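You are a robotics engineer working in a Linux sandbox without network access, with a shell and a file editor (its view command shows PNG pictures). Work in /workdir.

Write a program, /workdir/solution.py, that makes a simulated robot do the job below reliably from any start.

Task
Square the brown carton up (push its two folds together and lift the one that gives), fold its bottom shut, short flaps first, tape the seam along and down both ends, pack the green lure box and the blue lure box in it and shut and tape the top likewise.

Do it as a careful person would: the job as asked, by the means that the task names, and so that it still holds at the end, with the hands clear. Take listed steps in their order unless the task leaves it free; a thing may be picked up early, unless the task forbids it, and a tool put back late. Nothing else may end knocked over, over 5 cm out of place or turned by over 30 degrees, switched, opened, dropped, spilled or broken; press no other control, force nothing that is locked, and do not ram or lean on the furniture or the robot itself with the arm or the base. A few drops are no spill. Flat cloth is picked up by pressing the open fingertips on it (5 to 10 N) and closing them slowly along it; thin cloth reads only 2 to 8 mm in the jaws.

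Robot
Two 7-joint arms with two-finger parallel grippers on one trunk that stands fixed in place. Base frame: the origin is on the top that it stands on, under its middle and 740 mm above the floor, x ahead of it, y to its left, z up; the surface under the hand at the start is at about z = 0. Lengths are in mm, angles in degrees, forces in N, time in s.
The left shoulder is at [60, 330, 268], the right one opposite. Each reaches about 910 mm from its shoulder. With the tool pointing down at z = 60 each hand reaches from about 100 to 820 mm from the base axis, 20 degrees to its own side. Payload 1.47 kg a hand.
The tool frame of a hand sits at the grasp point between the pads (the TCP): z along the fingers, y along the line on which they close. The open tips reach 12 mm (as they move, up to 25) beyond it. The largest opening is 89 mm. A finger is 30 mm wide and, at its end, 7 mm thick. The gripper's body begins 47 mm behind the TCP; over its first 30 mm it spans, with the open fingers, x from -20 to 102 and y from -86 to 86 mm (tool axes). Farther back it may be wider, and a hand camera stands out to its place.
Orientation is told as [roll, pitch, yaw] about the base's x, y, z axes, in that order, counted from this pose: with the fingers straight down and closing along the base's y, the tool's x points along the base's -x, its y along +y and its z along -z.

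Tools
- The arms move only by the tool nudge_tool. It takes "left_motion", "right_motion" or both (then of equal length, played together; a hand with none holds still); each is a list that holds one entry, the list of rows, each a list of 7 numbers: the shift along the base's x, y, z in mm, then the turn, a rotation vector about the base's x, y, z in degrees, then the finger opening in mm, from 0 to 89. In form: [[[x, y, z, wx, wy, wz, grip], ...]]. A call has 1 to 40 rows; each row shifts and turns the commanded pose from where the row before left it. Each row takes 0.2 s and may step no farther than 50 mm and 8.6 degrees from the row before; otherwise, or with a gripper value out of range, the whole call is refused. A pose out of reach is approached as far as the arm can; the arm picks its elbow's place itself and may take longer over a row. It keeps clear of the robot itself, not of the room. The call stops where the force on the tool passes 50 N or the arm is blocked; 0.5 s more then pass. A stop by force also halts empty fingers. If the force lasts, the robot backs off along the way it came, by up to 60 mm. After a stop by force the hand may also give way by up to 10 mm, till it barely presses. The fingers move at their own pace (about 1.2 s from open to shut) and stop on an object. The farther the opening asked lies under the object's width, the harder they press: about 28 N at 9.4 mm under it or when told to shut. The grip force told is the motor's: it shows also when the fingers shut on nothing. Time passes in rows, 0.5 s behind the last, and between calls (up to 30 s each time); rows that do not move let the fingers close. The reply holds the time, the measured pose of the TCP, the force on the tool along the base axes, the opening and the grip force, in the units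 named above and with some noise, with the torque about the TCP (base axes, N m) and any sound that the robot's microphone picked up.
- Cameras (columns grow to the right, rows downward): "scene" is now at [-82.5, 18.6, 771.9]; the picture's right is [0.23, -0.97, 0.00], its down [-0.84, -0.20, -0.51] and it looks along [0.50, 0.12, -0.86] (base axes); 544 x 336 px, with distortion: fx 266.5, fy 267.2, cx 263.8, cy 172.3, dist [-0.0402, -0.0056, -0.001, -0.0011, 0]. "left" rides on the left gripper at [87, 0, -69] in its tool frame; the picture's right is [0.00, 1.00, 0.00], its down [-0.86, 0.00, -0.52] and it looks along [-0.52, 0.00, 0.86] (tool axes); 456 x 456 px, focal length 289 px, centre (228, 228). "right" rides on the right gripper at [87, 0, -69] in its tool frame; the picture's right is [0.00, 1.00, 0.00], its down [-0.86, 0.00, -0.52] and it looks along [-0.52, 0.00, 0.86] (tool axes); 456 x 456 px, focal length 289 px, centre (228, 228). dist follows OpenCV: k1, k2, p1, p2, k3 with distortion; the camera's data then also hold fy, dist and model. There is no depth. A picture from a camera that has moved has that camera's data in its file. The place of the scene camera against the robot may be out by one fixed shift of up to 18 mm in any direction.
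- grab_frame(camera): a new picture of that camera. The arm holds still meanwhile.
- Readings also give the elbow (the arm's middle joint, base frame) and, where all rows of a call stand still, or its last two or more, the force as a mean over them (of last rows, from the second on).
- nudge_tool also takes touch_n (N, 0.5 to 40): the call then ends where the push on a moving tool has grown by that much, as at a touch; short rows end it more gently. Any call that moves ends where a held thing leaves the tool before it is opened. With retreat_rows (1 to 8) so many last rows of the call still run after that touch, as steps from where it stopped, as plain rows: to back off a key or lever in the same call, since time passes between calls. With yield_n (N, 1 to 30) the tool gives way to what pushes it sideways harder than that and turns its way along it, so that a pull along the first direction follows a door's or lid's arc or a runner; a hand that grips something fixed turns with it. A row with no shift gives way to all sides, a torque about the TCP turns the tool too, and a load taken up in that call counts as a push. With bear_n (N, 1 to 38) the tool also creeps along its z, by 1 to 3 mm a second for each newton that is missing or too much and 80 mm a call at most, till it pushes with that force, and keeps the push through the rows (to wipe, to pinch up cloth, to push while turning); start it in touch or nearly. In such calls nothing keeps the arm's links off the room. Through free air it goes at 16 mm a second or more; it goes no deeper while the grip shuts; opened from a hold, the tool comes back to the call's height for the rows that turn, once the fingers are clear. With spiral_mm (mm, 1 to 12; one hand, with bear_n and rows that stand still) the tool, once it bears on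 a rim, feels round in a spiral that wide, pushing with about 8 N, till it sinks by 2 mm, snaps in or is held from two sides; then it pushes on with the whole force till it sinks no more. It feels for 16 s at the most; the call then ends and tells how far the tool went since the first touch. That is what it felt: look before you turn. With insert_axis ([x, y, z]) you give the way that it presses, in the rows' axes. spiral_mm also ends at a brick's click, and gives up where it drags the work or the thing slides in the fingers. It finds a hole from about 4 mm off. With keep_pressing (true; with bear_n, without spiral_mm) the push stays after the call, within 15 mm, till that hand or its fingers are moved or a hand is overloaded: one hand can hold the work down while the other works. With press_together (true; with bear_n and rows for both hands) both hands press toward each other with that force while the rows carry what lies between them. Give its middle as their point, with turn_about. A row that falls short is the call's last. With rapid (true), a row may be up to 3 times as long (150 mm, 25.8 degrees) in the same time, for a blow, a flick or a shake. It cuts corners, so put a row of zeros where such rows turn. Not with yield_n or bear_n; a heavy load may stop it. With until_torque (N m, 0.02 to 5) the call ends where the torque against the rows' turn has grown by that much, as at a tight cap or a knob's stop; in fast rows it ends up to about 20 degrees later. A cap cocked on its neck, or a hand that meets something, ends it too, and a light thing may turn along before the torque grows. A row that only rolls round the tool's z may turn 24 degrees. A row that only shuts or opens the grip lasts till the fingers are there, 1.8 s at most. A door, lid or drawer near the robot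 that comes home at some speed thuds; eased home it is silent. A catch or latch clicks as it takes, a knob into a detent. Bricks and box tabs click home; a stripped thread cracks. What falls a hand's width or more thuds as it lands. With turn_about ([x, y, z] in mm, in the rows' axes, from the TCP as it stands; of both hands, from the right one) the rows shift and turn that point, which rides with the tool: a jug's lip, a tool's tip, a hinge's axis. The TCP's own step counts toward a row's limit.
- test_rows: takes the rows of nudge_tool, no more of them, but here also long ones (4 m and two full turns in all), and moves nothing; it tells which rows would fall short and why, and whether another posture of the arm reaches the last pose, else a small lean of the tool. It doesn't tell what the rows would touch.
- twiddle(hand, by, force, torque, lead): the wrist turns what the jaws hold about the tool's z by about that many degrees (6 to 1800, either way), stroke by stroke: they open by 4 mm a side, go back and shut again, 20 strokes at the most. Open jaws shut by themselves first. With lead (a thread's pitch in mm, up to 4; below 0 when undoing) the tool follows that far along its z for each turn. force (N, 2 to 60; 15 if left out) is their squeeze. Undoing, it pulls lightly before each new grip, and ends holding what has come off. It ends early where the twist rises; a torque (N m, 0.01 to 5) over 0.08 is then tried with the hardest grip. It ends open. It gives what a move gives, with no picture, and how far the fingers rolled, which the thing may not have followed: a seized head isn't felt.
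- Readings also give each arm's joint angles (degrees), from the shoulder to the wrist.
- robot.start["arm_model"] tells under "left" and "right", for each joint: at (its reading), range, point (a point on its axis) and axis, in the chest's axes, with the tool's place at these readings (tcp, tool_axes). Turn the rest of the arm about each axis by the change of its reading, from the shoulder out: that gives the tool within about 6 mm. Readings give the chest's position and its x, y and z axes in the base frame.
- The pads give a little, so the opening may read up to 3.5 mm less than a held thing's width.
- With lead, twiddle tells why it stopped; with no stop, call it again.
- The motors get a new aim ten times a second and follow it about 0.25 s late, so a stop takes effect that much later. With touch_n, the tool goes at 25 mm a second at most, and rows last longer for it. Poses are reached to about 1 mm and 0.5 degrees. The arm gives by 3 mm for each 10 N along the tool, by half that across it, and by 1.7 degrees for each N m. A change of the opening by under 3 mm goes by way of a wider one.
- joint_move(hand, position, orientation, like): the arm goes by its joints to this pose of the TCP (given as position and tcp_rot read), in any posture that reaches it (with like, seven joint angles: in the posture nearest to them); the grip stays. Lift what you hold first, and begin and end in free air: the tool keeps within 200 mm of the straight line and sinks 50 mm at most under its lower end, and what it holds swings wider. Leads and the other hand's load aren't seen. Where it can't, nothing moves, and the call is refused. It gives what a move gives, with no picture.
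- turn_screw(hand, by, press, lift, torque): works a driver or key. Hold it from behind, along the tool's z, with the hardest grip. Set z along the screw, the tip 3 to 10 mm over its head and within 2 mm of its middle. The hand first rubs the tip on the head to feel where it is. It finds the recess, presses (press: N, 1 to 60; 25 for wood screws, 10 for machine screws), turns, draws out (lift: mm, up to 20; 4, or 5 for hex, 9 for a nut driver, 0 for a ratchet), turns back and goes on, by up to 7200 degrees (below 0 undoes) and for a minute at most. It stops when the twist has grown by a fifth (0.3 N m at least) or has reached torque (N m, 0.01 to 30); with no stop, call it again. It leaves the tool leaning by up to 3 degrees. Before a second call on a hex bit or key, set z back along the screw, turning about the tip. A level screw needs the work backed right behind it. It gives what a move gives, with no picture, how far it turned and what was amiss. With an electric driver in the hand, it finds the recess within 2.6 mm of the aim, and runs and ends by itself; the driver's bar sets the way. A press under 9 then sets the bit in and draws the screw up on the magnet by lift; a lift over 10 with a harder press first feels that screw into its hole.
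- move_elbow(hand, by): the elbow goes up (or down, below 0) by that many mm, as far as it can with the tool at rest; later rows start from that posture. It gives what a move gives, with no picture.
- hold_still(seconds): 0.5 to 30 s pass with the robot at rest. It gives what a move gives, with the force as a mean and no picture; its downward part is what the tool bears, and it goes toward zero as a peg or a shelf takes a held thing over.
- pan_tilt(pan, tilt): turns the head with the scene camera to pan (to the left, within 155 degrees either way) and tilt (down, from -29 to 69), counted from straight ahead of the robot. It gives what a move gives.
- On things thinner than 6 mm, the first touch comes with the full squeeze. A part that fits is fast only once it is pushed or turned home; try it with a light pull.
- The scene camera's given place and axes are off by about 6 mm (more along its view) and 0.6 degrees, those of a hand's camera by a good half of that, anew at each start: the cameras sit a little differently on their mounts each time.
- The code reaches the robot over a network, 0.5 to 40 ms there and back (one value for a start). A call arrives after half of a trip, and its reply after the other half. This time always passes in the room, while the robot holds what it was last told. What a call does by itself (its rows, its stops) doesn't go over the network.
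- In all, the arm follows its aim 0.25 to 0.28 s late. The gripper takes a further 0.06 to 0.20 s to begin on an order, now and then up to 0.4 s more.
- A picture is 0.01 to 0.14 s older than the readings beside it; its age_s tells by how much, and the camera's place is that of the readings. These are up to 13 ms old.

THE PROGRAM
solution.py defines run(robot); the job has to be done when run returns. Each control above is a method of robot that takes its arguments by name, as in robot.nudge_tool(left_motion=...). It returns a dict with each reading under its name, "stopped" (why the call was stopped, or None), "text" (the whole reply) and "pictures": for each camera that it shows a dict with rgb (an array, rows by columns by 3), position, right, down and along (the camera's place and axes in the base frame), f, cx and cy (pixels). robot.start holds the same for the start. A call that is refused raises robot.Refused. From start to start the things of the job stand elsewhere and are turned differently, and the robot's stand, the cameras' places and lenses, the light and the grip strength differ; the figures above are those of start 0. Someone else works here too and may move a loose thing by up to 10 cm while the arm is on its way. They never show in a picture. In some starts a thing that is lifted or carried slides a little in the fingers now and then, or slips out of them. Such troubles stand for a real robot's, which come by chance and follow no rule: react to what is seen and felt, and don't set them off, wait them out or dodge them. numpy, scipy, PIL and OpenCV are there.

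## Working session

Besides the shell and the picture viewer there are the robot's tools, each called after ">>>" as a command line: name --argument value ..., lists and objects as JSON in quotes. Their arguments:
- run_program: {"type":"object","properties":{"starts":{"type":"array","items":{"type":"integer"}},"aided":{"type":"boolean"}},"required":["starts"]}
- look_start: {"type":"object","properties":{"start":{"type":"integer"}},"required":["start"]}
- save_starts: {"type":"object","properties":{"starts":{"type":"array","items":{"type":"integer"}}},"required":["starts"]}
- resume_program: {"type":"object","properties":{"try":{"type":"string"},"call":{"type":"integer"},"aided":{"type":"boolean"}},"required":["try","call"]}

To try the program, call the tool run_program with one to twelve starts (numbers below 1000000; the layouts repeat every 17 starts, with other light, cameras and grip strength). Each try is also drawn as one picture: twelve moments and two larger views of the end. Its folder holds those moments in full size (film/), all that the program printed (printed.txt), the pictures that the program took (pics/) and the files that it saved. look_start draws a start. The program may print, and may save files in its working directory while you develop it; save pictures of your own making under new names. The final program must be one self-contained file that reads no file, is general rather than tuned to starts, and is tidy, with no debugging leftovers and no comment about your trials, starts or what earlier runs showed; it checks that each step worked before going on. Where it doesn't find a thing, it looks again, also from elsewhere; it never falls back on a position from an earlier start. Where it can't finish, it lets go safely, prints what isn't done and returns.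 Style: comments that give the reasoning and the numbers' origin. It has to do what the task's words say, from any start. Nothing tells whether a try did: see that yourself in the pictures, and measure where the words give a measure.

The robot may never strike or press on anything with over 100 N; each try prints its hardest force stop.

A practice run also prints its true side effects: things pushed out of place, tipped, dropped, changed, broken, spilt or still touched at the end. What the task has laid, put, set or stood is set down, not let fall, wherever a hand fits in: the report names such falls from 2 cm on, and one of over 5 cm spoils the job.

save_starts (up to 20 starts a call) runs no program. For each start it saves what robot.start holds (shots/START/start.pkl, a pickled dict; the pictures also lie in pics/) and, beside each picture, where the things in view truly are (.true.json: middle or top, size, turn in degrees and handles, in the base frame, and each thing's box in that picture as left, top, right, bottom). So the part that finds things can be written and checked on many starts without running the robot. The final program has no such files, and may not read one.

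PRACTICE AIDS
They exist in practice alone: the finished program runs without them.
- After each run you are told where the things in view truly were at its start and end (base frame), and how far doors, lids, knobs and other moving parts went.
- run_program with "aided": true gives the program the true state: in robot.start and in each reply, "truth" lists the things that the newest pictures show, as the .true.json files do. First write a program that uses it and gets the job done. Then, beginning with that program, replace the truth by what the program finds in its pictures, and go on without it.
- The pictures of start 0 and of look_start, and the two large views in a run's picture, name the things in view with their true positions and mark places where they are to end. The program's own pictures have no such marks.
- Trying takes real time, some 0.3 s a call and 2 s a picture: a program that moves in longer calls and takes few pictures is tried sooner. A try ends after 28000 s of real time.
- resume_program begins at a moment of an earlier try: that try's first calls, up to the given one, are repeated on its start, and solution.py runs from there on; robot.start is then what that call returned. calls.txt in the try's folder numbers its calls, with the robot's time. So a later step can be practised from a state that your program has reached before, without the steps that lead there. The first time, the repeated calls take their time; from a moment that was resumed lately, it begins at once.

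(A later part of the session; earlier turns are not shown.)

```bash
cd /workdir; cat src/c_eyes.py
```

```text
# ---------------------------------------------------------------------------------------------
# Seeing: each thing is found by fitting its outline to the pixels of its colour
# ---------------------------------------------------------------------------------------------

FREE_BENCH = (-45, -680), (495, 395)      # within these corners only the job's things and two socks lie
USUAL_BENCH = vec(.12, -.17)              # its tint under these lamps
LOOKOUTS = [(LEFT, vec(230, 200, 430)), (LEFT, vec(300, -35, 500)), (RIGHT, vec(250, -250, 430)), (RIGHT, vec(230, -480, 430))]
NOT_CARTON = ('gun', *LURES)              # the roll and the labels look a little like card
NOT_GUN = ('carton', *LURES)
SKEWS = (-45, -25, 0, 25, 45)
BALL = np.array([unit(v) for v in itertools.product((-1, 0, 1), repeat=3) if any(v)]) * 1.05


def ramp(values, low, high):
    return np.clip((values - low) / (high - low), 0, 1).astype(np.float32)


def ring(middle, radius):
    return middle + radius * np.array([heading(angle) for angle in range(0, 360, 15)])


def sleeve(skew=0., short=0., far=0., near=0., lower=0.):
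    """The corners of the carton's walls and flaps about its middle, with the walls upright.

    The upper flaps are folded in by the angles short, far and near, and the lower ones by lower."""
    across = rot(Z, -skew) @ X
    panels = []
    for side in (1, -1):
        for middle, run, crease, angle in ((across * side * SHORT / 2, Y * LONG / 2, LONG_CREASE, far if side > 0 else near),
                                           (Y * side * LONG / 2, across * SHORT / 2, SHORT_CREASE, short)):
            out = unit(np.cross(run, Z))
            out *= np.sign(out @ middle)
            bend = [middle + out * CARD / 2 + Z * crease * up for up in (-1, 1)]
            edge = [at + FLAP * (Z * up * cos(fold) - out * sin(fold)) for at, up, fold in zip(bend, (-1, 1), (lower, angle))]
            for one, other in ((edge[0], bend[0]), bend, (bend[1], edge[1])):
                thick = unit(np.cross(run, other - one)) * CARD / 2
                panels.append([end + a * run + b * thick for end in (one, other) for a in (-1, 1) for b in (-1, 1)])
    return np.array(panels)


def standing_shape(x, y, yaw, skew, waist, flaps):
    return sleeve(skew, *flaps, 90 * (waist < HALF_OPEN)) @ rot(Z, yaw - 90).T + vec(x, y, waist)


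def lying_shape(x, y, yaw, opened):
    """On a long wall, with the left fold at x, y."""
    fold = rot(Z, opened - 90) @ X * -SHORT / 2 + Y * LONG / 2
    across = heading(yaw)
    return (sleeve(90 - opened) - fold) @ np.array([Z, across, np.cross(Z, across)]) + vec(x, y, CARD)


def gun_parts(origin, axes):
    """The gun's hub and handle, which are red, then its roll, its roller and the tape between those."""
    def drum(middle, radius):
        return np.vstack([ring(level(middle, z), radius) for z in (4, ROLL_TOP)])

    parts = [ring(ROLL_AT + Z * ROLL_TOP, HUB_RADIUS), block_corners((HANDLE_AT, np.eye(3), HANDLE_SIZE / 2)),
             drum(ROLL_AT, ROLL_RADIUS), drum(ROLLER_AT, ROLLER_RADIUS), np.vstack([drum(end, 1) for end in TAPE_RUN])]
    return [origin + part @ axes.T for part in parts]


class View:
    """One picture without lens distortion. Its tints are the log ratios of red and blue to green."""

    def __init__(self, picture):
        rgb = picture['rgb'].astype(np.float32)
        self.position = vec(*picture['position'])
        self.axes = np.array([picture[axis] for axis in ('right', 'down', 'along')], float)
        self.focal = vec(picture['f'], picture.get('fy', picture['f']))
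        self.centre = vec(picture['cx'], picture['cy'])
        if 'dist' in picture:
            lens = np.vstack([np.column_stack([np.diag(self.focal), self.centre - .5]), Z])
            rgb = cv2.undistort(rgb, lens, vec(*picture['dist']))
        if rgb.shape[0] > 400:      # a hand's camera is close enough to spare half its pixels
            rgb = cv2.resize(rgb, None, fx=.5, fy=.5, interpolation=cv2.INTER_AREA)
            self.focal, self.centre = self.focal / 2, self.centre / 2
        logs = np.log(rgb + 4)      # the 4 keeps the grain of dark pixels from looking coloured
        self.light, self.tint = logs.mean(axis=2), logs[..., [0, 2]] - logs[..., [1]]
        self.size = np.array(rgb.shape[1::-1])
        self.seen = np.ones_like(self.light)

    def project(self, points):
        local = (points - self.position) @ self.axes.T
        return np.clip(local[..., :2] / np.maximum(local[..., 2:], 10) * self.focal + self.centre, -2000, 2000)

    def on_plane(self, height):
        """Where each pixel's ray meets a level plane."""
        pixels = np.stack(np.meshgrid(*map(np.arange, self.size)), axis=-1) + .5
        rays = (pixels - self.centre) / self.focal @ self.axes[:2] + self.axes[2]
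        return self.position + rays * (height - self.position[2]) / np.minimum(rays[..., 2:], -1e-3)

    def over_bench(self, height=0.):
        places = self.on_plane(height)[..., :2]
        return ((places > FREE_BENCH[0]) & (places < FREE_BENCH[1])).all(axis=-1)

    def sample(self, layer, points):
        """A layer's values at a grid of points."""
        return cv2.remap(layer, (self.project(points) - .5).astype(np.float32), None, cv2.INTER_LINEAR)

    def paint(self, solids, low=(0, 0), high=None, fine=4):
        """How much of each pixel some convex solids cover."""
        size = (self.size if high is None else high) - np.array(low)
        canvas = np.zeros(size[::-1] * fine, np.uint8)
        for solid in solids:
            corners = np.round(((self.project(solid) - low) * fine - .5) * 16).astype(np.int32)
            cv2.fillConvexPoly(canvas, cv2.convexHull(corners), 255, cv2.LINE_8, 4)
        return cv2.resize(canvas, size.tolist(), interpolation=cv2.INTER_AREA).astype(np.float32) / 255

    def hide(self, solids):
        self.seen *= 1 - self.paint([s for s in solids if ((s - self.position) @ self.axes[2]).max() > 30], fine=1)

    def bench_tint(self):
        """The commonest of the paler colours that lie on the bench."""
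        samples = self.tint[self.over_bench() & (self.seen > 0) & (self.light > 3.7)]
        samples = samples[(np.abs(samples - USUAL_BENCH) < .25).all(axis=1)]
        if len(samples) < 500:
            return None
        return np.median(samples[np.abs(samples - np.median(samples, axis=0)).sum(axis=1) < .15], axis=0)

    def sort_colours(self, bench):
        """Against the bench, card reads (0.3, -0.4), the gun (1.1, -0.2), tape (0.5, -1), green
        (-0.4, -0.45) and blue (-0.4, 0.45). Each ramp is centred about half way there."""
        red, blue = np.moveaxis(self.tint - bench, 2, 0)
        # Card in the shade has the tape's tint, but only tape is brighter in red than the bench is.
        glow = self.light + self.tint @ vec(2, -1) / 3 - np.median(self.light[np.hypot(red, blue) < .1].tolist() or 0)
        self.colour = {'card': ramp(np.minimum(2.6 * red, -2 * blue), .16, .44), 'red': ramp(red + blue, .15, .55),
                       'tape': ramp(np.minimum(-blue, 2.5 * red), .5, .75) * ramp(glow, -.1, .15),
                       'green': ramp(np.minimum(-red, .1 - blue), .04, .24), 'blue': ramp(np.minimum(blue, .05 - red), .08, .28)}

    def agreement(self, solids, marked, known):
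        """Overlap over union of some solids and the marked pixels near them, as far as these are known.
        It counts for less if most of their corners are out of sight."""
        painted = self.paint(solids, fine=2)
        near = cv2.dilate(painted, np.ones((15, 15))) * known
        overlap = (np.minimum(painted, marked) * near).sum() / ((np.maximum(painted, marked) * near).sum() + 20)
        return overlap * min(self.sample(self.seen, np.vstack(solids)[None]).mean() / .5, 1)

    def fit(self, shape, start, spread, marked, known, blurs=(6, 3, 1.2)):
        return fit_views([(self, shape, marked, known)], start, spread, blurs)

    def search(self, shape, guesses, spread, marked, known, blob, tries=2):
        """Shift each guess (x, y, ...) onto a blob, and fit the likeliest. Tells the agreement and the values."""
        places = self.on_plane(np.vstack(shape(*guesses[0]))[:, 2].mean())[..., :2].reshape(-1, 2)

        def centred(guess):
            guess = vec(*guess)
            guess[:2] += np.average(places, 0, blob.ravel()) - np.vstack(shape(*guess)).mean(axis=0)[:2]
            painted = self.paint(shape(*guess), fine=1) * self.seen + 1e-9
            guess[:2] += np.clip(np.average(places, 0, blob.ravel()) - np.average(places, 0, painted.ravel()), -60, 60)
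            return guess

        guesses = sorted(map(centred, guesses), key=lambda guess: -self.agreement(shape(*guess), marked, known))
        fits = [self.fit(shape, guess, spread, marked, known) for guess in guesses[:tries]]
        return max(((self.agreement(shape(*values), marked, known), values) for values in fits), key=lambda pair: pair[0])

    def largest(self, marked, height, joined=1):
        """The largest patch of marked pixels over the free bench, and its area in square mm at that height."""
        patches = (marked * self.seen > .5) & self.over_bench(height)
        count, labels = cv2.connectedComponents(cv2.dilate(patches.astype(np.uint8), np.ones((joined, joined))))
        depth = (self.on_plane(height) - self.position) @ self.axes[2]
        areas = np.bincount(labels[patches], depth[patches] ** 3, count) / self.focal.prod() / (self.position[2] - height)
        return (patches & (labels == areas.argmax())).astype(np.float32), areas.max()

    # ----- the things -----

    def card(self):
        """Beyond the free bench, the floor and the leaflet's drawings look like card and tell nothing."""
        # Mixed pixels lean to the brighter bench, which moves an outline in by half a pixel.
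        marked = (self.colour['card'] + cv2.dilate(self.colour['card'], cv2.getStructuringElement(cv2.MORPH_CROSS, (3, 3)))) / 2
        return marked, self.seen * np.where(self.over_bench(), 1, 1 - marked).astype(np.float32)

    def find_lying(self, guesses):
        """guesses are pairs of a yaw and an angle of opening."""
        marked, known = self.card()
        blob, area = self.largest(marked * known, 10)
        if area < 20000:
            return 0, None, None, None
        flat = max(opened for _, opened in guesses) < 10
        score, (x, y, yaw, opened) = self.search(lying_shape, [(0, 0, *guess) for guess in guesses],
                                                 (200, 200, 50, .1 if flat else 30), marked, known, blob, 3)
        fold, across = vec(x, y, 0), heading(yaw)
        if flat and self.slit(fold, across) < self.slit(fold - across * FLAT, -across):
            fold, across = fold - across * FLAT, -across
        return score, fold, across, opened

    def slit(self, fold, across):
        """How dark a line shows between the flaps, a short wall's length from a fold."""
        lengthwise = np.outer(np.r_[-110:-49:5, 50:111:5], np.cross(across, Z))
        points = fold + Z * 13 - np.outer(SHORT + np.arange(-21, 22, 1.5), across)[:, None] + lengthwise
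        weights = self.sample(self.seen, points).min(axis=0)
        profile = self.sample(self.light, points) @ weights / (weights.sum() + 3)
        return ((profile[:-8] + profile[8:]) / 2 - profile[4:-4]).max()

    def find_standing(self, waist, stages, skews=(0,)):
        """The carton with its upper flaps at the likeliest of some stages. A later stage must agree clearly
        better, for card that it leaves unexplained costs nothing where the leaflet lies behind it."""
        marked, known = self.card()
        blob, area = self.largest(marked * known, 0)
        guesses = [(0, 0, yaw, skew) for yaw in range(15, 181, 15) for skew in skews]
        best = 0, None
        for flaps in stages if area > 15000 else ():
            score, (x, y, yaw, skew) = self.search(lambda *values: standing_shape(*values, waist, flaps), guesses,
                                                   (200, 200, 50, 20 if len(skews) > 1 else 1.5), marked, known, blob)
            if score > best[0] + .04:
                best = score, Carton(vec(x, y, 0), heading(yaw % 180), waist, skew, flaps)
        return best

    def lure_near(self, place, yaws, reach):
        """Glare washes a lure box's colour out, so it is found by the straight edges of its top.

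        reach is how far off the place it may lie, along and across itself. Tells the share of
        its rim that shows an edge, its middle and its direction."""
        length, width = (LURE_BOX[:2] / 4).astype(int) * 2      # in cells of 2 mm
        u, v = np.meshgrid(*[2. * np.arange(-half, half + 1) for half in (vec(length, width) + reach) // 2])
        best = []
        for yaw in yaws:
            axes = gun_axes(heading(yaw))
            grid = place + Z * LURE_BOX[2] / 2 + u[..., None] * axes[:, 0] + v[..., None] * axes[:, 1]
            light, seen = self.sample(self.light, grid), self.sample(self.seen, grid)
            shares = []
            for way, window in ((0, (length - 4, 1)), (1, (1, width - 4))):
                # The label's edge lies 2 cells within the box's, and may stand in for it.
                slope = np.abs(np.gradient(cv2.blur(light, (9, 1) if way == 0 else (1, 9)), axis=way))
                edge = cv2.GaussianBlur(ramp(slope, .015, .09) * seen + .3 * (1 - seen), (0, 0), 1)
                edge, apart = cv2.blur(edge, window) + 1e-3, (width, length)[way] // 2
                shares.append(np.sqrt(np.roll(edge, apart, way) * np.roll(edge, -apart, way)))
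            share = (.65 * shares[0] + .35 * shares[1])[width // 2:-width // 2, length // 2:-length // 2]
            row, column = np.unravel_index(share.argmax(), share.shape)
            best.append((share.max(), level(grid[row + width // 2, column + length // 2], place[2]), axes[:, 0]))
        return max(best, key=lambda found: found[0])

    def find_lure(self, name):
        blob, area = self.largest(self.colour[name], LURE_BOX[2], 3)
        if area < 500:
            return 0, None, None
        seed = np.average(self.on_plane(LURE_BOX[2]).reshape(-1, 3), 0, blob.ravel())
        _, middle, along = self.lure_near(level(seed, LURE_BOX[2] / 2), range(0, 180, 5), (66, 20))
        return self.lure_near(middle, yaw_of(along) + np.arange(-4, 5), (8, 8))

    def find_gun(self):
        """The hub is a round red patch; the handle may point any way from there."""
        def shape(x, y, yaw):
            axes = gun_axes(heading(yaw))
            return gun_parts(vec(x, y, 0) - axes @ ROLL_AT, axes)[:2]

        self.hide(map(block_corners, SOCKS))        # they are as red as the gun
        marked, places = self.colour['red'], self.on_plane(ROLL_TOP)
        depth = cv2.distanceTransform(((marked * self.seen > .5) & self.over_bench(ROLL_TOP)).astype(np.uint8), cv2.DIST_L2, 5)
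        radius = depth * ((places - self.position) @ self.axes[2]) / self.focal[0]
        hubs = (depth == cv2.dilate(depth, np.ones((9, 9)))) & (radius > HUB_RADIUS / 2) & (places[..., 1] < -100)
< truncated lines 252-284 >
...* blur - 4, 0, view.size - 2).astype(int)
            corners.append((low, np.clip(outline.max(axis=0) + 4 * blur + 4, low + 2, view.size).astype(int)))
        # Each value is tried by as much as shifts the outline by half the blur.
        moved = [np.abs(np.vstack(outlines(values + .1 * d)) - np.vstack(outlines(values))).max() for d in np.eye(len(values))]
        steps = np.minimum(.05 * blur / (vec(*moved) + 1e-9), spread)
        trust = .5 / blur / spread ** 2        # an edge's place is good to about 0.15 pixels
        for turn in range(8):
            if turn % 4 == 0:
                slopes = np.column_stack([miss(values + d) - miss(values - d) for d in np.diag(steps)]) / (2 * steps)
            change = np.linalg.solve(slopes.T @ slopes + np.diag(trust), slopes.T @ miss(values) + trust * (values - start))
            change /= max(np.abs(change / steps).max() / 4, 1)
            values -= change
            if np.abs(change / steps).max() < .1:
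                break
    return values


def find_fallen_gun(views):
    """The gun in any attitude, from several views. Tells their agreement, its origin and its axes."""
    body = np.vstack([*gun_parts(0, np.eye(3)), GUN_PLATE])

    def pose(x, y, *angles):
        """With the handle's middle over x, y and its lowest point on the bench."""
        axes = gun_attitude(*angles)
        return level(vec(x, y, 0) - axes @ HANDLE_AT, -(body @ axes[2]).min()), axes

    def share(points, layers):
        """How much of each row of points is marked, in the views that see it."""
        marked, seen = (sum(view.sample(layer * view.seen, points).mean(axis=-1) for view, layer in zip(views, each))
                        for each in (layers, [1] * len(views)))
        return marked / (seen + .5)

    def fitted(guess):
        def shape(*values):
            return gun_parts(*pose(*values))

        def plate(view, values):
            """Seen from below, the steel plate hides most of the gun, and is as grey as the bench."""
            origin, axes = pose(*values)
            return view.paint([origin + GUN_PLATE @ axes.T] if (view.position - origin) @ axes[:, 2] < 0 else [])

        play = 10 if guess[3:] in LEANING else .02
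        values = fit_views([(view, shape, layer, view.seen * (1 - plate(view, guess))) for view, layer in zip(views, warm)],
                           guess, (30, 30, 20, play, play), (3, 1.2))
        overlap, union = 0, 300
        for view, layer in zip(views, warm):
            painted = view.paint(shape(*values))
            near, painted = cv2.dilate(painted, np.ones((15, 15))) * view.seen, painted * (1 - plate(view, values))
            overlap, union = overlap + (np.minimum(painted, layer) * near).sum(), union + (np.maximum(painted, layer) * near).sum()
        return overlap / union - play / 200, values      # a freer fit must agree better

    for view in views:
        view.hide(map(block_corners, SOCKS))
    red = [view.colour['red'] for view in views]
    warm = [np.maximum(view.colour['red'], view.colour['card']) * view.over_bench(30) for view in views]
    # Any red pixel may be the handle's middle. Then the handle is red all along, and the roll lies at its end.
    handle = np.outer(np.linspace(-60, 45, 12), X)
    roll = np.vstack([ring(ROLL_AT + Z * z, ROLL_RADIUS - 8)[::2] for z in (8, ROLL_TOP - 4)] + [ROLLER_AT] * 6) - HANDLE_AT
    found = []
    for resting in RESTING + LEANING:
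        origin, axes = pose(0, 0, 0, *resting)
        height = (origin + axes @ HANDLE_AT)[2]
        places = np.vstack([view.on_plane(height)[(layer * view.seen > .5) & view.over_bench(height)] for view, layer in zip(views, red)])
        places = np.unique(places // 8, axis=0) * vec(8, 8, 0) + vec(4, 4, height)
        guesses = []
        for yaw in range(0, 360, 10) if len(places) else ():
            axes = gun_attitude(yaw, *resting)
            merit = share(places[:, None] + handle @ axes.T, red) * share(places[:, None] + roll @ axes.T, warm)
            guesses.append((merit.max(), (*places[merit.argmax(), :2], yaw, *resting)))
        found += [fitted(max(guesses)[1])] if guesses else []
    score, values = max(found, key=lambda pair: pair[0], default=(0, np.zeros(5)))
    return (score, *pose(*values))


def finger_solids(opening):
    """The fingers and their links in the tool's axes, a little too large."""
    return [block_corners(block_between((-x, opening / 2 + inner, low), (x, opening / 2 + outer, tip_length(opening) + high))) * vec(1, side, 1)
            for side in (1, -1) for x, inner, outer, low, high in ((17, -1, 12, -40, 2), (20, 0, 24, -70, -18), (21, 0, 42, -70, -45))]


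class Eyes:
    """Takes pictures, finds the things in them, and keeps the rig's map of the things up to date."""

    def __init__(self, rig):
        self.rig = rig
        self.bench = {}                                   # its tint in each camera
        self.correction = np.zeros(3), np.eye(3)          # of the head camera's place and axes
        self.held_offset = np.zeros(3)                    # the right camera's error at the held gun

    def picture(self, camera='scene', ignoring=(), arms=True):
        """A view in which the robot and some of the things count as unseen."""
        rig = self.rig
        if camera in HANDS and rig.width(camera) < 1.5:      # shut fingers would hide the middle of the view
            rig.set_grip(**{camera: 60})
        view = View(rig.call('grab_frame', camera=camera)['pictures'][camera])
        if camera == 'scene':
            view.position, view.axes = view.position + self.correction[0], view.axes @ self.correction[1].T
        else:
            view.seen[-24:] = 0     # the gripper's housing
        for hand in HANDS:
            tcp, axes = rig.measured(hand)
            view.hide([tcp + solid @ axes.T for solid in finger_solids(rig.width(hand))])
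            if arms:
                middles, radii = rig.arm[hand].balls(rig.posture(hand)[None], rig.load[hand])
                count = len(ARM_BALLS) if hand == camera else len(radii)
                view.hide([middle + BALL * radius for middle, radius in zip(middles[0, :count], radii)])
                view.hide([np.vstack([ring(level(rig.arm[hand].base, z), radius) for z, radius in ((0, 66), (250, 52))])])
        if arms:
            view.hide([block_corners(block_between((-100, -30, 0), (x, 30, z))) for x, z in ((15, 130), (-40, 500))])     # the mast
        view.hide([block_corners((*rig.things[name][:2], rig.things[name][2] + 3)) for name in ignoring if name in rig.things])
        if self.bench.get(camera) is None:
            self.bench[camera] = view.bench_tint()
        view.sort_colours(USUAL_BENCH if self.bench[camera] is None else self.bench[camera])
        return view

    def from_above(self, hand, place, side=X, ignoring=()):
        self.rig.travel(hand, [looking_down(place, side)])
        return self.picture(hand, ignoring)

    def seek(self, name, find, least, camera='scene', ignoring=()):
        """What find tells of a thing, once it scores high enough: first in the camera that usually
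        sees it, then from above with each empty hand, beginning where it was last."""
        rig = self.rig
        score, *found = find(self.picture(camera, ignoring))
        last = rig.things[name][0] if name in rig.things else WORK_PLACE
        for hand, place in sorted(LOOKOUTS, key=lambda lookout: np.linalg.norm(level(lookout[1] - last))):
            if score < least and not rig.holds(hand):
                score, *found = find(self.from_above(hand, place, X, ignoring))
                rig.rest(hand)
        if score < least:
            raise Trouble(f'the {name} is not to be seen as it should be')
        return found

    def lying(self, opened=False):
        """The lying carton's left fold, the way to that from its other fold, and how far it has opened."""
        if opened:      # then it looks alike from both ends, but it cannot have turned far
            guesses = [(yaw, angle) for yaw in range(45, 136, 15) for angle in (10, 40, 70)]
        else:
            guesses = [(yaw, 2) for yaw in range(0, 180, 15)]
        fold, across, angle = self.seek('carton', lambda view: view.find_lying(guesses), .8, ignoring=NOT_CARTON)
        middle, axes, half = flat_block(fold, across)
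        rise = Z * SHORT / 2 * sin(max(angle - 2, 0))
        self.rig.things['carton'] = middle + rise, axes, half + rise
        return fold, across, angle

    def standing(self, waist, *stages, skews=(0,)):
        carton, = self.seek('carton', lambda view: view.find_standing(waist, stages, skews), .8, ignoring=NOT_CARTON)
        self.rig.things['carton'] = carton.block()
        return carton

    def stands(self):
        """Whether the open carton looks more like standing than like lying."""
        view = self.picture(ignoring=NOT_CARTON)
        return (view.find_standing(HALF_OPEN, [OPEN], SKEWS)[0]
                > view.find_lying([(yaw, angle) for yaw in range(15, 181, 15) for angle in (40, 70)])[0])

    def taped(self, carton):
        """For each cm along the seam, from right to left, whether tape lies on both its sides."""
        view = self.picture()
        points = np.array([[carton.at(ahead, along, carton.top) for along in range(-100, 101, 10)] for ahead in (-8, 8)])
        return view.sample(view.colour['tape'], points).min(axis=0) > .5

    def wall_up(self, carton):
        """Whether a plain wall faces up: that is evenly lit, while the inside is only half as bright as the rim."""
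        view = self.picture()
        points = np.array([[carton.at(ahead, along, carton.top) for along in range(-80, 81, 10)] for ahead in range(-60, 61, 10)])
        return np.ptp(np.median(view.sample(view.light, points), axis=1)) < .35

    def lure(self, name):
        middle, along = self.seek(name, lambda view: view.find_lure(name), .55)
        self.rig.things[name] = lure_block(middle, along)
        return middle, along

    def lure_below(self, hand, block):
        """A lure box's middle and direction, if a hand's camera sees it near where it is expected."""
        middle, axes, _ = block
        score, middle, along = self.picture(hand).lure_near(middle, yaw_of(axes[:, 0]) + np.arange(-14, 15, 2), (36, 24))
        return (middle, along) if score > .55 else None

    def holds_lure(self, carton, name):
        """Whether a lure box shows inside the open carton, to the head camera or from above."""
        inside = block_corners((carton.at(0, 0, carton.top / 2), carton.block()[1], vec(SHORT, LONG, carton.top) / 2 - 8))

        def shows(view):
            area = (view.paint([inside]) * view.colour[name] * view.seen).sum()
            return area * np.linalg.norm(view.position - carton.middle) ** 2 / view.focal.prod() > 500

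        if shows(self.picture()):
            return True
        view = self.from_above(LEFT, carton.at(0, 0, 400))
        self.rig.rest(LEFT)
        return shows(view)

    def gun(self, search=True):
        if search:
            origin, forward = self.seek('gun', View.find_gun, .65, RIGHT)
        else:
            score, origin, forward = self.picture(RIGHT).find_gun()
            if score < .65:
                raise Trouble('the tape gun is not where it was')
        self.note_gun(origin, gun_axes(forward))
        return origin, forward

    def note_gun(self, origin, axes):
        self.rig.things['gun'] = origin + axes @ Z * ROLL_TOP / 2, axes, vec(154, 63, ROLL_TOP / 2 + 2)

    def all_round(self):
        """Views of the whole bench in which only the gun is left to be seen."""
        views = [self.picture(ignoring=NOT_GUN)]
        for hand, place in LOOKOUTS:
            views.append(self.from_above(hand, place, X, NOT_GUN))
            self.rig.rest(hand)
        return views

    def fallen_gun(self, views):
        score, origin, axes = find_fallen_gun(views)
        if score < .5:
            raise Trouble('the tape gun is not to be seen on the bench')
        self.note_gun(origin, axes)
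        return origin, axes

    def held_gun(self, on_bench=False):
        """How the gun lies in the right hand, from its hub: the fingers' slant and their place on it. While
        it is still on the bench this is known, and the picture tells the camera's own error instead."""
        view, (tcp, tool) = self.picture(RIGHT, arms=False), self.rig.measured(RIGHT)
        marked = view.colour['red']

        def hub(slant, slid, offset):
            origin, axes = gun_in_hand(slant, GUN_GRASP + X * slid)
            return gun_parts(tcp + tool @ (origin + offset), tool @ axes)[:1]

        if on_bench:
            self.held_offset = view.fit(lambda *offset: hub(GUN_SLANT, 0, offset), (0, 0, 0), (8, 8, 8), marked, view.seen)
        slant, slid = view.fit(lambda *values: hub(*values, self.held_offset), (GUN_SLANT, 0), (6, 6), marked, view.seen)
        if view.agreement(hub(slant, slid, self.held_offset), marked, view.seen) < .75:
            raise Trouble('the tape gun does not sit in the fingers as it should')
        return slant, GUN_GRASP + X * slid

    def calibrate(self, place, sides):
        """The head camera's place is only known to 20 mm. Correct it so that it sees the flat carton
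        where the left hand's camera does, from a place above and on some sides of the fingers."""
        roughly = self.lying()[1]
        guesses = [(yaw_of(roughly) + turn, 2) for turn in (-15, 0, 15)]
        found = [self.from_above(LEFT, place, side, NOT_CARTON).find_lying(guesses) for side in sides]
        self.rig.rest(LEFT)
        if min(score for score, *_ in found) < .8:
            raise Trouble('the left camera does not see the flat carton')
        middle = np.mean([fold - across * FLAT / 2 for _, fold, across, _ in found], axis=0)
        across = unit(sum(across * np.sign(across @ roughly) for _, _, across, _ in found))
        self.correction = np.zeros(3), np.eye(3)
        view = self.picture(ignoring=NOT_CARTON)
        score, seen_fold, seen_across, _ = view.find_lying(guesses)
        if score < .8 or np.linalg.norm(seen_fold - seen_across * FLAT / 2 - middle) > 50:
            raise Trouble('the cameras disagree about the flat carton')
        solids = lying_shape(*(middle + across * FLAT / 2)[:2], yaw_of(across), 2) - middle

        def correction(values):
            return values[:2] @ view.axes[:2], Rotation.from_rotvec(values[2:5], degrees=True).as_matrix()

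        def shape(*values):
            shift, turn = correction(values)
            return view.position + (middle + solids * (1 + values[5]) - view.position - shift) @ turn

        # The spreads are the stated errors of the camera's place and axes. The outline's size is left
        # free, for it tells more about the picture's blur than about the camera's distance.
        self.correction = correction(view.fit(shape, np.zeros(6), (10, 10, .6, .6, .6, .03), *view.card()))
```

```bash
cd /workdir; sed -n 248,288p src/c_eyes.py; echo -------; sed -n 1,330p src/d_job.py
```

```text
        marked, places = self.colour['red'], self.on_plane(ROLL_TOP)
        depth = cv2.distanceTransform(((marked * self.seen > .5) & self.over_bench(ROLL_TOP)).astype(np.uint8), cv2.DIST_L2, 5)
        radius = depth * ((places - self.position) @ self.axes[2]) / self.focal[0]
        hubs = (depth == cv2.dilate(depth, np.ones((9, 9)))) & (radius > HUB_RADIUS / 2) & (places[..., 1] < -100)
        count, _, _, pixels = cv2.connectedComponentsWithStats(cv2.dilate(hubs.astype(np.uint8), np.ones((5, 5))))
        best = 0, None, None
        for column, row in pixels[1:].round().astype(int):
            x, y, _ = places[row, column]
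            yaw = max(range(0, 360, 4), key=lambda yaw: self.agreement(shape(x, y, yaw)[1:], marked, self.seen))
            x, y, yaw = self.fit(shape, (x, y, yaw), (50, 50, 30), marked, self.seen, (3, 1.2))
            hub, handle = shape(x, y, yaw)      # a little of the handle must show, or its direction is a guess
            score = min(self.agreement([hub, handle], marked, self.seen), 5 * self.agreement([handle], marked, self.seen))
            if score > best[0]:
                best = score, vec(x, y, 0) - gun_axes(heading(yaw)) @ ROLL_AT, heading(yaw)
        return best


def fit_views(sights, start, spread, blurs):
    """The values for which shape(*values) best covers the marked pixels in some sights (view, shape, marked,
    known), by Gauss-Newton from coarse to fine. spread tells how far each value may lie from its start."""
    def outlines(values):
        return [view.project(np.vstack(shape(*values))) for view, shape, *_ in sights]

    def miss(values):
        misses = []
        for (view, shape, marked, known), (low, high) in zip(sights, corners):
            window = np.s_[low[1]:high[1], low[0]:high[0]]
            painted = view.paint(shape(*values), low, high, 4 if blur < 2 else 2)
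            misses.append(cv2.GaussianBlur((painted - marked[window]) * known[window], (0, 0), blur).ravel())
        return np.concatenate(misses).astype(float)

    start, spread = vec(*start), vec(*spread)
    values = start.copy()
    for blur in blurs:
        corners = []
        for (view, *_), outline in zip(sights, outlines(values)):
            low = np.clip(outline.min(axis=0) - 4 * blur - 4, 0, view.size - 2).astype(int)
            corners.append((low, np.clip(outline.max(axis=0) + 4 * blur + 4, low + 2, view.size).astype(int)))
        # Each value is tried by as much as shifts the outline by half the blur.
        moved = [np.abs(np.vstack(outlines(values + .1 * d)) - np.vstack(outlines(values))).max() for d in np.eye(len(values))]
        steps = np.minimum(.05 * blur / (vec(*moved) + 1e-9), spread)
-------

# ---------------------------------------------------------------------------------------------
# The job
# ---------------------------------------------------------------------------------------------

OVERVIEW = vec(220, -80, 500)                    # from here a hand's camera sees the flat carton wherever it lies
GUN_STATION = vec(270, -510, 0), heading(13)     # where the gun is easy to pick up
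TURNING_PLACE = vec(305, -435, 0)                # round here its handle can swing clear of everything

# The bench that the carton and the hands round it need; the second block is under the left camera
# while that hand leans back from the rising wall.
WORK_AREA = [block_between((70, -330, 0), (470, 20, 60)), block_between((190, 20, 0), (470, 135, 60)),
             block_between((285, 135, 0), (355, 270, 60))]

ATTEMPTS = 5
TOP_FORCE, END_FORCE = 7.5, 6.6      # tape takes from 4 N on; on an end wall, over 6 lever the jaws open
GUN_LIFT = vec(20, 10, 170)      # steeply, for the roller points at a basket
TAIL = 36.             # how far the roller runs down each end; with the tape's free end that makes the leaflet's 50
ROLLER_OUT = END + ROLLER_RADIUS
# The gun's way back over the carton, as stations: along the seam, above the top, rise of the handle.
TO_LEFT_END = [(-100, 60, 45), (END, 45, 60), (ROLLER_OUT + 20, 10, 82), (ROLLER_OUT + 10, -TAIL, 92)]
# Balls round the fingertips and knuckles of jaws that are 80 open.
OPEN_JAWS = np.array([[x, side * y, z, radius] for side in (1, -1)
                      for x, y, z, radius in ((-9, 44, 5, 6), (9, 44, 5, 6), (0, 50, -25, 16), (0, 62, -60, 22))])


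class Job:
    def __init__(self, robot):
        self.rig = Rig(robot)
        self.eyes = Eyes(self.rig)
        self.gun_home = None        # where the gun was found
        self.gun_in_hand = None     # its origin and axes in the right tool's frame
        self.strip_laid = False     # from when a strip has reached its end till it has been looked at
        self.put_back = None        # how to be rid of what a hand is carrying
        self.loose = list(LURES)    # the lure boxes that are not packed yet
        self.over_carton = set()    # and those that have been lifted to be packed

    def let_go(self):
        """Put down what is being carried, and bring the hands up and away from whatever they touch."""
        rig = self.rig
        put_back, self.put_back = self.put_back, None
        if put_back:
            try:
                put_back()
            except Trouble:
                self.put_back = put_back if any(map(rig.holds, HANDS)) else None
                if self.put_back:
                    raise
        for hand in HANDS:
            rig.load[hand] = NO_LOAD
            if rig.holds(hand):
                rig.set_grip(**{hand: min(rig.width(hand) + 7, 89)})
        for hand in sorted(HANDS, key=lambda hand: -rig.pose[hand][0][2]):
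            rise = 280 - rig.pose[hand][0][2]
            if rise > 0:
                with contextlib.suppress(Trouble):      # as high as it goes will do
                    rig.go(hand, backed_off(rig.pose[hand], 15), shifted(backed_off(rig.pose[hand], 15), Z * rise), step=25)
        rig.rest(*sorted(HANDS, key=lambda hand: SIDE[hand] * rig.pose[hand][0][1], reverse=True))

    def recover(self):
        for _ in range(3):
            try:
                return self.let_go()
            except (Trouble, self.rig.robot.Refused) as trouble:
                print(f'Could not get the hands clear: {trouble}.')

    def tare(self, hand):
        """What a hand reads in free air, with whatever it holds."""
        self.rig.go(hand, self.rig.pose[hand], settle=6)
        return self.rig.force(hand)

    def survey(self):
        rig = self.rig
        rig.call('pan_tilt', pan=0, tilt=62)
        rig.rest(*HANDS)
        self.gun_home = self.eyes.gun()
        for name in LURES:
            self.eyes.lure(name)
        self.eyes.calibrate(OVERVIEW, [-X])

    def slide(self, options, obstacles=(), force=8):
        """Draw something flat over the bench under the two open fingertips. Of some options
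        (hand, lean, poses) the most upright one is taken that leaves the arm enough room."""
        rig = self.rig
        for hand, _, poses in sorted(options, key=lambda option: abs(option[1]) / 10 - min(rig.margin(
                option[0], [shifted(option[2][0], Z * 110)] + option[2], obstacles), 20)):
            rig.travel(hand, [shifted(poses[0], Z * 110)] + poses)
            if rig.reaches(hand, poses):
                break
            rig.rest(hand)
        else:
            raise Trouble('no hand can slide it')
        rig.go(hand, shifted(poses[0], Z * 10), grip=89)
        if not rig.go(hand, shifted(poses[0], -Z * 14), step=3, touch_n=3):
            raise Trouble('the fingers met nothing to slide')
        rig.go(hand, *[(level(tcp, rig.pose[hand][0][2]), axes) for tcp, axes in poses[1:]], step=15, bear_n=force)
        rig.pose[hand] = rig.measured(hand)
        rig.shift(hand, Z * 120)
        rig.rest(hand)

    def drag(self, top, goal, along, turn, force=8):
        """Where the jaws cannot get at a thing, the fingertips draw it away by its top, turning it on the way."""
        self.slide([(hand, lean, [on_tips(top + level(goal - top) * t, upright(rot(Z, turn * t + side) @ unit(along), lean), 89)
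                                  for t in np.linspace(0, 1, 6)])
                    for hand in HANDS for side in (90, -90) for lean in (5, 20, 35, -20, -35)], [self.rig.things['carton']], force)

    # ----- the lure boxes -----

    @staticmethod
    def on_lure(middle, camera, lean):
        """The pose that holds a lure box across its width, with the pads 18 mm down its sides.

        A hand that must lean away from something also holds the box farther toward that end."""
        return middle - camera * 2.2 * lean + Z * (20 + .1 * lean), upright(camera, -lean)

    def lure_way(self, place, camera, end, lean, height):
        grasp = self.on_lure(place, camera, lean)
        away = level(grasp[0] - self.rig.arm[LEFT].base)        # it rises slantwise, off the left shoulder
        away *= max(215 / np.linalg.norm(away) - 1, 0) / 190
        return [shifted(grasp, (Z + away) * 120), grasp, shifted(grasp, (Z + away) * height), shifted(end, Z * height), end]

    def plan_lure(self, name, goals, height, leans):
        """How best to take a lure box to one of some goals (middle, camera direction).

        Tells the merit, the hand, the camera's direction on taking it, the lean and the last pose."""
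        rig = self.rig
        middle, along = self.eyes.lure(name)
        others = [block for other, block in rig.things.items() if other != name]
        best = None
        for lean, hand, camera in itertools.product(leans, HANDS, (along, -along)):
            for goal in goals:
                way = self.lure_way(middle, camera, self.on_lure(*goal, lean), lean, height)
                jaws = way[1][0] + OPEN_JAWS[:, :3] @ way[1][1].T
                margin = min(rig.margin(hand, way[:2], [rig.things['carton']]), 30,
                             *(3 * (block_distance(jaws, block) - OPEN_JAWS[:, 3]).min() for block in others))
                if best is not None and margin - .3 * lean < best[0]:
                    break
                merit = min(rig.margin(hand, way), margin) - .3 * lean - .03 * np.linalg.norm(turn_between(way[0][1], way[-1][1]))
                if best is None or merit > best[0]:
                    best = merit, hand, camera, lean, way[-1]
            if best[0] > 22:
                break
        return best

    def carry_lure(self, name, plan, height, opening):
        rig = self.rig
        _, hand, camera, lean, end = plan
        rig.set_grip(**{hand: 80})
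        rig.travel(hand, self.lure_way(rig.things[name][0], camera, end, lean, height))
        seen = self.eyes.lure_below(hand, rig.things[name])
        way = seen and self.lure_way(seen[0], seen[1] * np.sign(seen[1] @ camera), end, lean, height)
        if not way or not rig.reaches(hand, way):
            raise Trouble(f'the {name} lure box is not where it was')
        rig.go(hand, shifted(way[1], Z * 45))
        if rig.go(hand, way[1], step=5, touch_n=6):
            raise Trouble(f'the fingers landed on something beside the {name} lure box')
        rig.set_grip(**{hand: 0})
        if abs(rig.width(hand) - LURE_BOX[1]) > 5:
            raise Trouble(f'the {name} lure box is not in the fingers')

        def put(above, pose, opening):
            rig.go(hand, above, step=30)
            if not (rig.go(hand, shifted(pose, Z * 20), step=5, touch_n=10) or rig.go(hand, shifted(pose, -Z * 20), step=2.5, touch_n=3)):
                raise Trouble('the lure box found no ground')
            if rig.pose[hand][0][2] > pose[0][2] + 15:
                raise Trouble('the lure box has landed on something')
            self.put_back, rig.load[hand] = None, NO_LOAD
            rig.set_grip(**{hand: opening})
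            rig.shift(hand, Z * max(height, 110), step=25)

        def put_back():
            if rig.holds(hand):
                rig.go(hand, (level(rig.pose[hand][0], way[2][0][2]), rig.pose[hand][1]), step=30)
                put(way[2], way[1], 75)

        del rig.things[name]
        rig.load[hand] = np.array([[x, 0, 20, 30] for x in (-60, 0, 60)])
        self.put_back = put_back
        rig.go(hand, way[2], step=30)
        put(way[3], end, opening)
        return hand

    def parking_place(self, name, sweep, gap):
        """The nearest place on the left where a lure box is out of the carton's way by some gap."""
        here = self.rig.things[name]
        others = [block for other, block in self.rig.things.items() if other != name]
        others.append(block_between((-100, 270, 0), (120, 395, 200)))      # the left arm's foot
        places = [lure_block(vec(x, y, 0), heading(yaw))
                  for x in range(70, 311, 15) for y in range(60, 361, 15) for yaw in (0, 30, 60, 90, 120, 150)]
        # Within 215 of the left arm's foot a box is hard to take up again.
        places.sort(key=lambda place: np.linalg.norm(place[0] - here[0]) + 60 * (1 - abs(place[1][:, 0] @ here[1][:, 0]))
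                    + 6 * max(215 - np.linalg.norm(level(place[0] - self.rig.arm[LEFT].base)), 0))
        for place in places:
            if (rim(place)[:, 1].max() < 385 and all(gap_between(place, block) > gap for block in (*WORK_AREA, *sweep))
                    and all(gap_between(place, block) > 28 for block in others + SOCKS + ROOM[-3:])):
                return place[0], place[1][:, 0]
        raise Trouble(f'there is no room to set the {name} lure box aside')

    def set_aside(self, name, sweep=(), gap=14):
        goal, along = self.parking_place(name, sweep, gap)
        plan = self.plan_lure(name, [(goal, along), (goal, -along)], 42, (0, 14, 26))
        if plan[0] > -5:
            self.rig.rest(self.carry_lure(name, plan, 42, 75))
        else:
            middle, axes, _ = self.rig.things[name]
            self.drag(level(middle, LURE_BOX[2]), goal, axes[:, 0], wrap(yaw_of(along) - yaw_of(axes[:, 0]), 180))

    def make_room(self, sweep=()):
        """Set aside the lure boxes that lie where the carton is worked on, or on the blocks that it will sweep."""
        rig = self.rig
        for gap in (14, 14, 22, 30, 30):       # the head camera may see a box nearer than it is
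            for name in self.loose:
                self.eyes.lure(name)
            in_the_way = [name for name in self.loose if min(gap_between(rig.things[name], block) for block in (*WORK_AREA, *sweep)) < 0]
            if not in_the_way:
                return
            self.set_aside(max(in_the_way, key=lambda name: rig.things[name][0][1]), sweep, gap)
        raise Trouble('the lure boxes stay in the way')

    # ----- squaring the carton up -----

    def drag_way(self, fold, across, count):
        """Places (left fold, direction) that the flat carton passes on its way to be squared.

        It turns about the fingers, and keeps back where a corner would swing into the leaflet."""
        turn = wrap(90 - yaw_of(across))
        start, end = fold - across * DRAG_AT, SQUARING_FOLD - Y * DRAG_AT
        way = []
        for t in np.linspace(0, 1, count + 1):
            direction = rot(Z, turn * t) @ across
            fold_now = start + (end - start) * t + direction * DRAG_AT
            beyond = rim(flat_block(fold_now, direction))[:, 0].max() - SQUARING_FOLD[0] - HALF_OPEN
            way.append((fold_now - X * max(beyond, 0) * (t > 0), direction))
        return way

    def place_flat(self):
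        """Slide the flat carton to where both hands can work on its folds."""
        rig = self.rig
        twist = before = 0.
        for _ in range(5):
            self.make_room([flat_block(*place) for place in self.drag_way(*self.eyes.lying()[:2], 10)])
            fold, across, _ = self.eyes.lying()
            turn = wrap(90 - yaw_of(across))
            if np.linalg.norm(fold - SQUARING_FOLD) < 12 and abs(turn) < 3:
                return fold, across
            # The fingertips slip round on the card. So they turn farther, by what the last slide showed.
            followed = np.clip((before - turn) / twist, .4, 1) if abs(twist) > 5 else 1
            twist, before = np.clip(turn / followed, -max(abs(turn), 60), max(abs(turn), 60)), turn
            self.slide([(LEFT, lean, [
                on_tips(place - direction * DRAG_AT + Z * 13, upright(rot(Z, twist * step / 10) @ across * sign, lean * sign), 89)
                for step, (place, direction) in enumerate(self.drag_way(fold, across, 10))])
                for sign in (-1, 1) for lean in (0, 15, 30)])
        raise Trouble('the flat carton does not slide into place')

    def aim_camera(self):
        """Set the head camera finely at the work place: from two opposite sides, the hand camera's own error cancels."""
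        fold, across = self.place_flat()
        self.eyes.calibrate(level(fold - across * FLAT / 2, 380), [X, -X])

    def square_up(self):
        """The left fingers stop the left fold; the right ones push the other, which gives, and lift it."""
        rig = self.rig
        if self.eyes.lying(opened=True)[2] > 30:
            return
        fold, across = self.place_flat()

        def edge_at(point, axes):
            return point - axes @ vec(-15, 0, tip_length(0)), axes

        def lifted(angle):
            """The right fold swings about the crease 150 away; the fingers stay pressed into it by the bite."""
            bite = np.interp(angle, (2, 6, 14, 30, 80, 110), (19, 19, 9, 5, 5, 0))
            radius = np.interp(angle, (80, 120), (SHORT, SHORT - 15))
            return across * (bite - radius * cos(angle) - CARD * sin(angle)) + Z * radius * sin(angle)

        def swing(*angles):
            rig.go(RIGHT, *[shifted(touch, across * 19 + lifted(angle) - lifted(2)) for angle in np.hstack(angles)])

        stop = edge_at(fold + Z * 2, upright(across, 2))
        leant = [edge_at(fold + Z * (1 + 30 * sin(lean)), upright(across, lean)) for lean in range(6, 27, 4)]
        pusher = edge_at(fold - across * FLAT + Z, upright(-across, -3))
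        rig.set_grip(left=0, right=0)
        before = {LEFT: shifted(stop, across * 12), RIGHT: shifted(pusher, -across * 12)}
        rig.travel(LEFT, [shifted(before[LEFT], Z * 130), stop] + leant)
        rig.travel(RIGHT, [shifted(before[RIGHT], Z * 130), pusher] + [
            shifted(pusher, lifted(angle) - lifted(0)) for angle in (30, 60, 98)], mind_other=False)
        rig.move({hand: [shifted(before[hand], Z * 9)] for hand in HANDS}, step=25)
        rig.move({hand: [before[hand]] for hand in HANDS}, step=1.5)      # the tips may graze the bench
        rig.go(LEFT, stop, step=5)
        if not rig.shift(RIGHT, across * 30, step=3, touch_n=8):
            raise Trouble('the fingers did not meet the folds')
        touch = rig.pose[RIGHT]
        rig.shift(RIGHT, across * 19, step=3)
        swing(np.linspace(3, 8, 7), np.linspace(10.5, 55, 17))
        rig.go(LEFT, *leant)       # the left wall is coming up where the hand was
        swing(np.linspace(58, 98, 15))
        rig.wait(30)               # creases that are held past square spring back less
        swing(np.linspace(95, 30, 23))
        rig.move({RIGHT: [shifted(rig.pose[RIGHT], (Z - across) * 30), shifted(rig.pose[RIGHT], Z * 170 - across * 50)],
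                  LEFT: [shifted(rig.pose[LEFT], (Z + across) * 30), (fold + across * 60 + Z * 200, upright(across))]})
        rig.rest(RIGHT, LEFT)
        if self.eyes.lying(opened=True)[2] < 30:
            raise Trouble('the carton did not open')

    def stand_up(self):
        """Take the opened carton by a bottom flap and stand it bottom up."""
        rig = self.rig
        if self.eyes.stands():
            return
        self.make_room()
        fold, across, opened = self.eyes.lying(opened=True)
        ahead = np.cross(across, Z)
        crease = fold + (across + Z) * CARD / 2
        # The hand comes down at 59 degrees onto the flap's end, so that it is still above the carton
        # after a quarter turn. Its body cannot lean with the wall by more than 32 degrees.
        square = attitude(ahead * cos(59) - Z * sin(59), Z)
        square_at = crease - ahead * (HALF_OPEN - 2) + Z * 100
        pinch = swung((square_at, square), crease, rot(ahead, 90 - opened))[0], rot(ahead, min(90 - opened, 32)) @ square
        righted = [swung((square_at, square), crease, rot(ahead, lean)) for lean in np.linspace(min(90 - opened, 32), 0, 6)]
        middle, aim = crease - across * (LONG + CARD) / 2 + Z * (SHORT + CARD) / 2, vec(250, WORK_PLACE[1], 0)
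        turned = []
        for t in np.linspace(0, 1, 13):
            place = level(middle + (aim - middle) * t, np.interp(t, (0, .5, 1), (115, 200, 200)))
            turn = rot(Z, wrap(90 - yaw_of(across)) * t) @ rot(across, 90 * t)
            turned.append((place + turn @ (square_at - middle), turn @ square))
        # Hanging from one flap, the carton droops by 6 degrees.
        hanging = swung(turned[-1], turned[-1][0] - Z * 80, rot(X, -5.8))
        hanging = level(hanging[0], 2 * HALF_OPEN + 22), hanging[1]
        # It comes down behind the top flap's edge, more steeply so that its wrist keeps off the head's mast.
        before = pinch[0] - ahead * 33 + Z * 12, rot(pinch[1][:, 1], -12) @ pinch[1]
```

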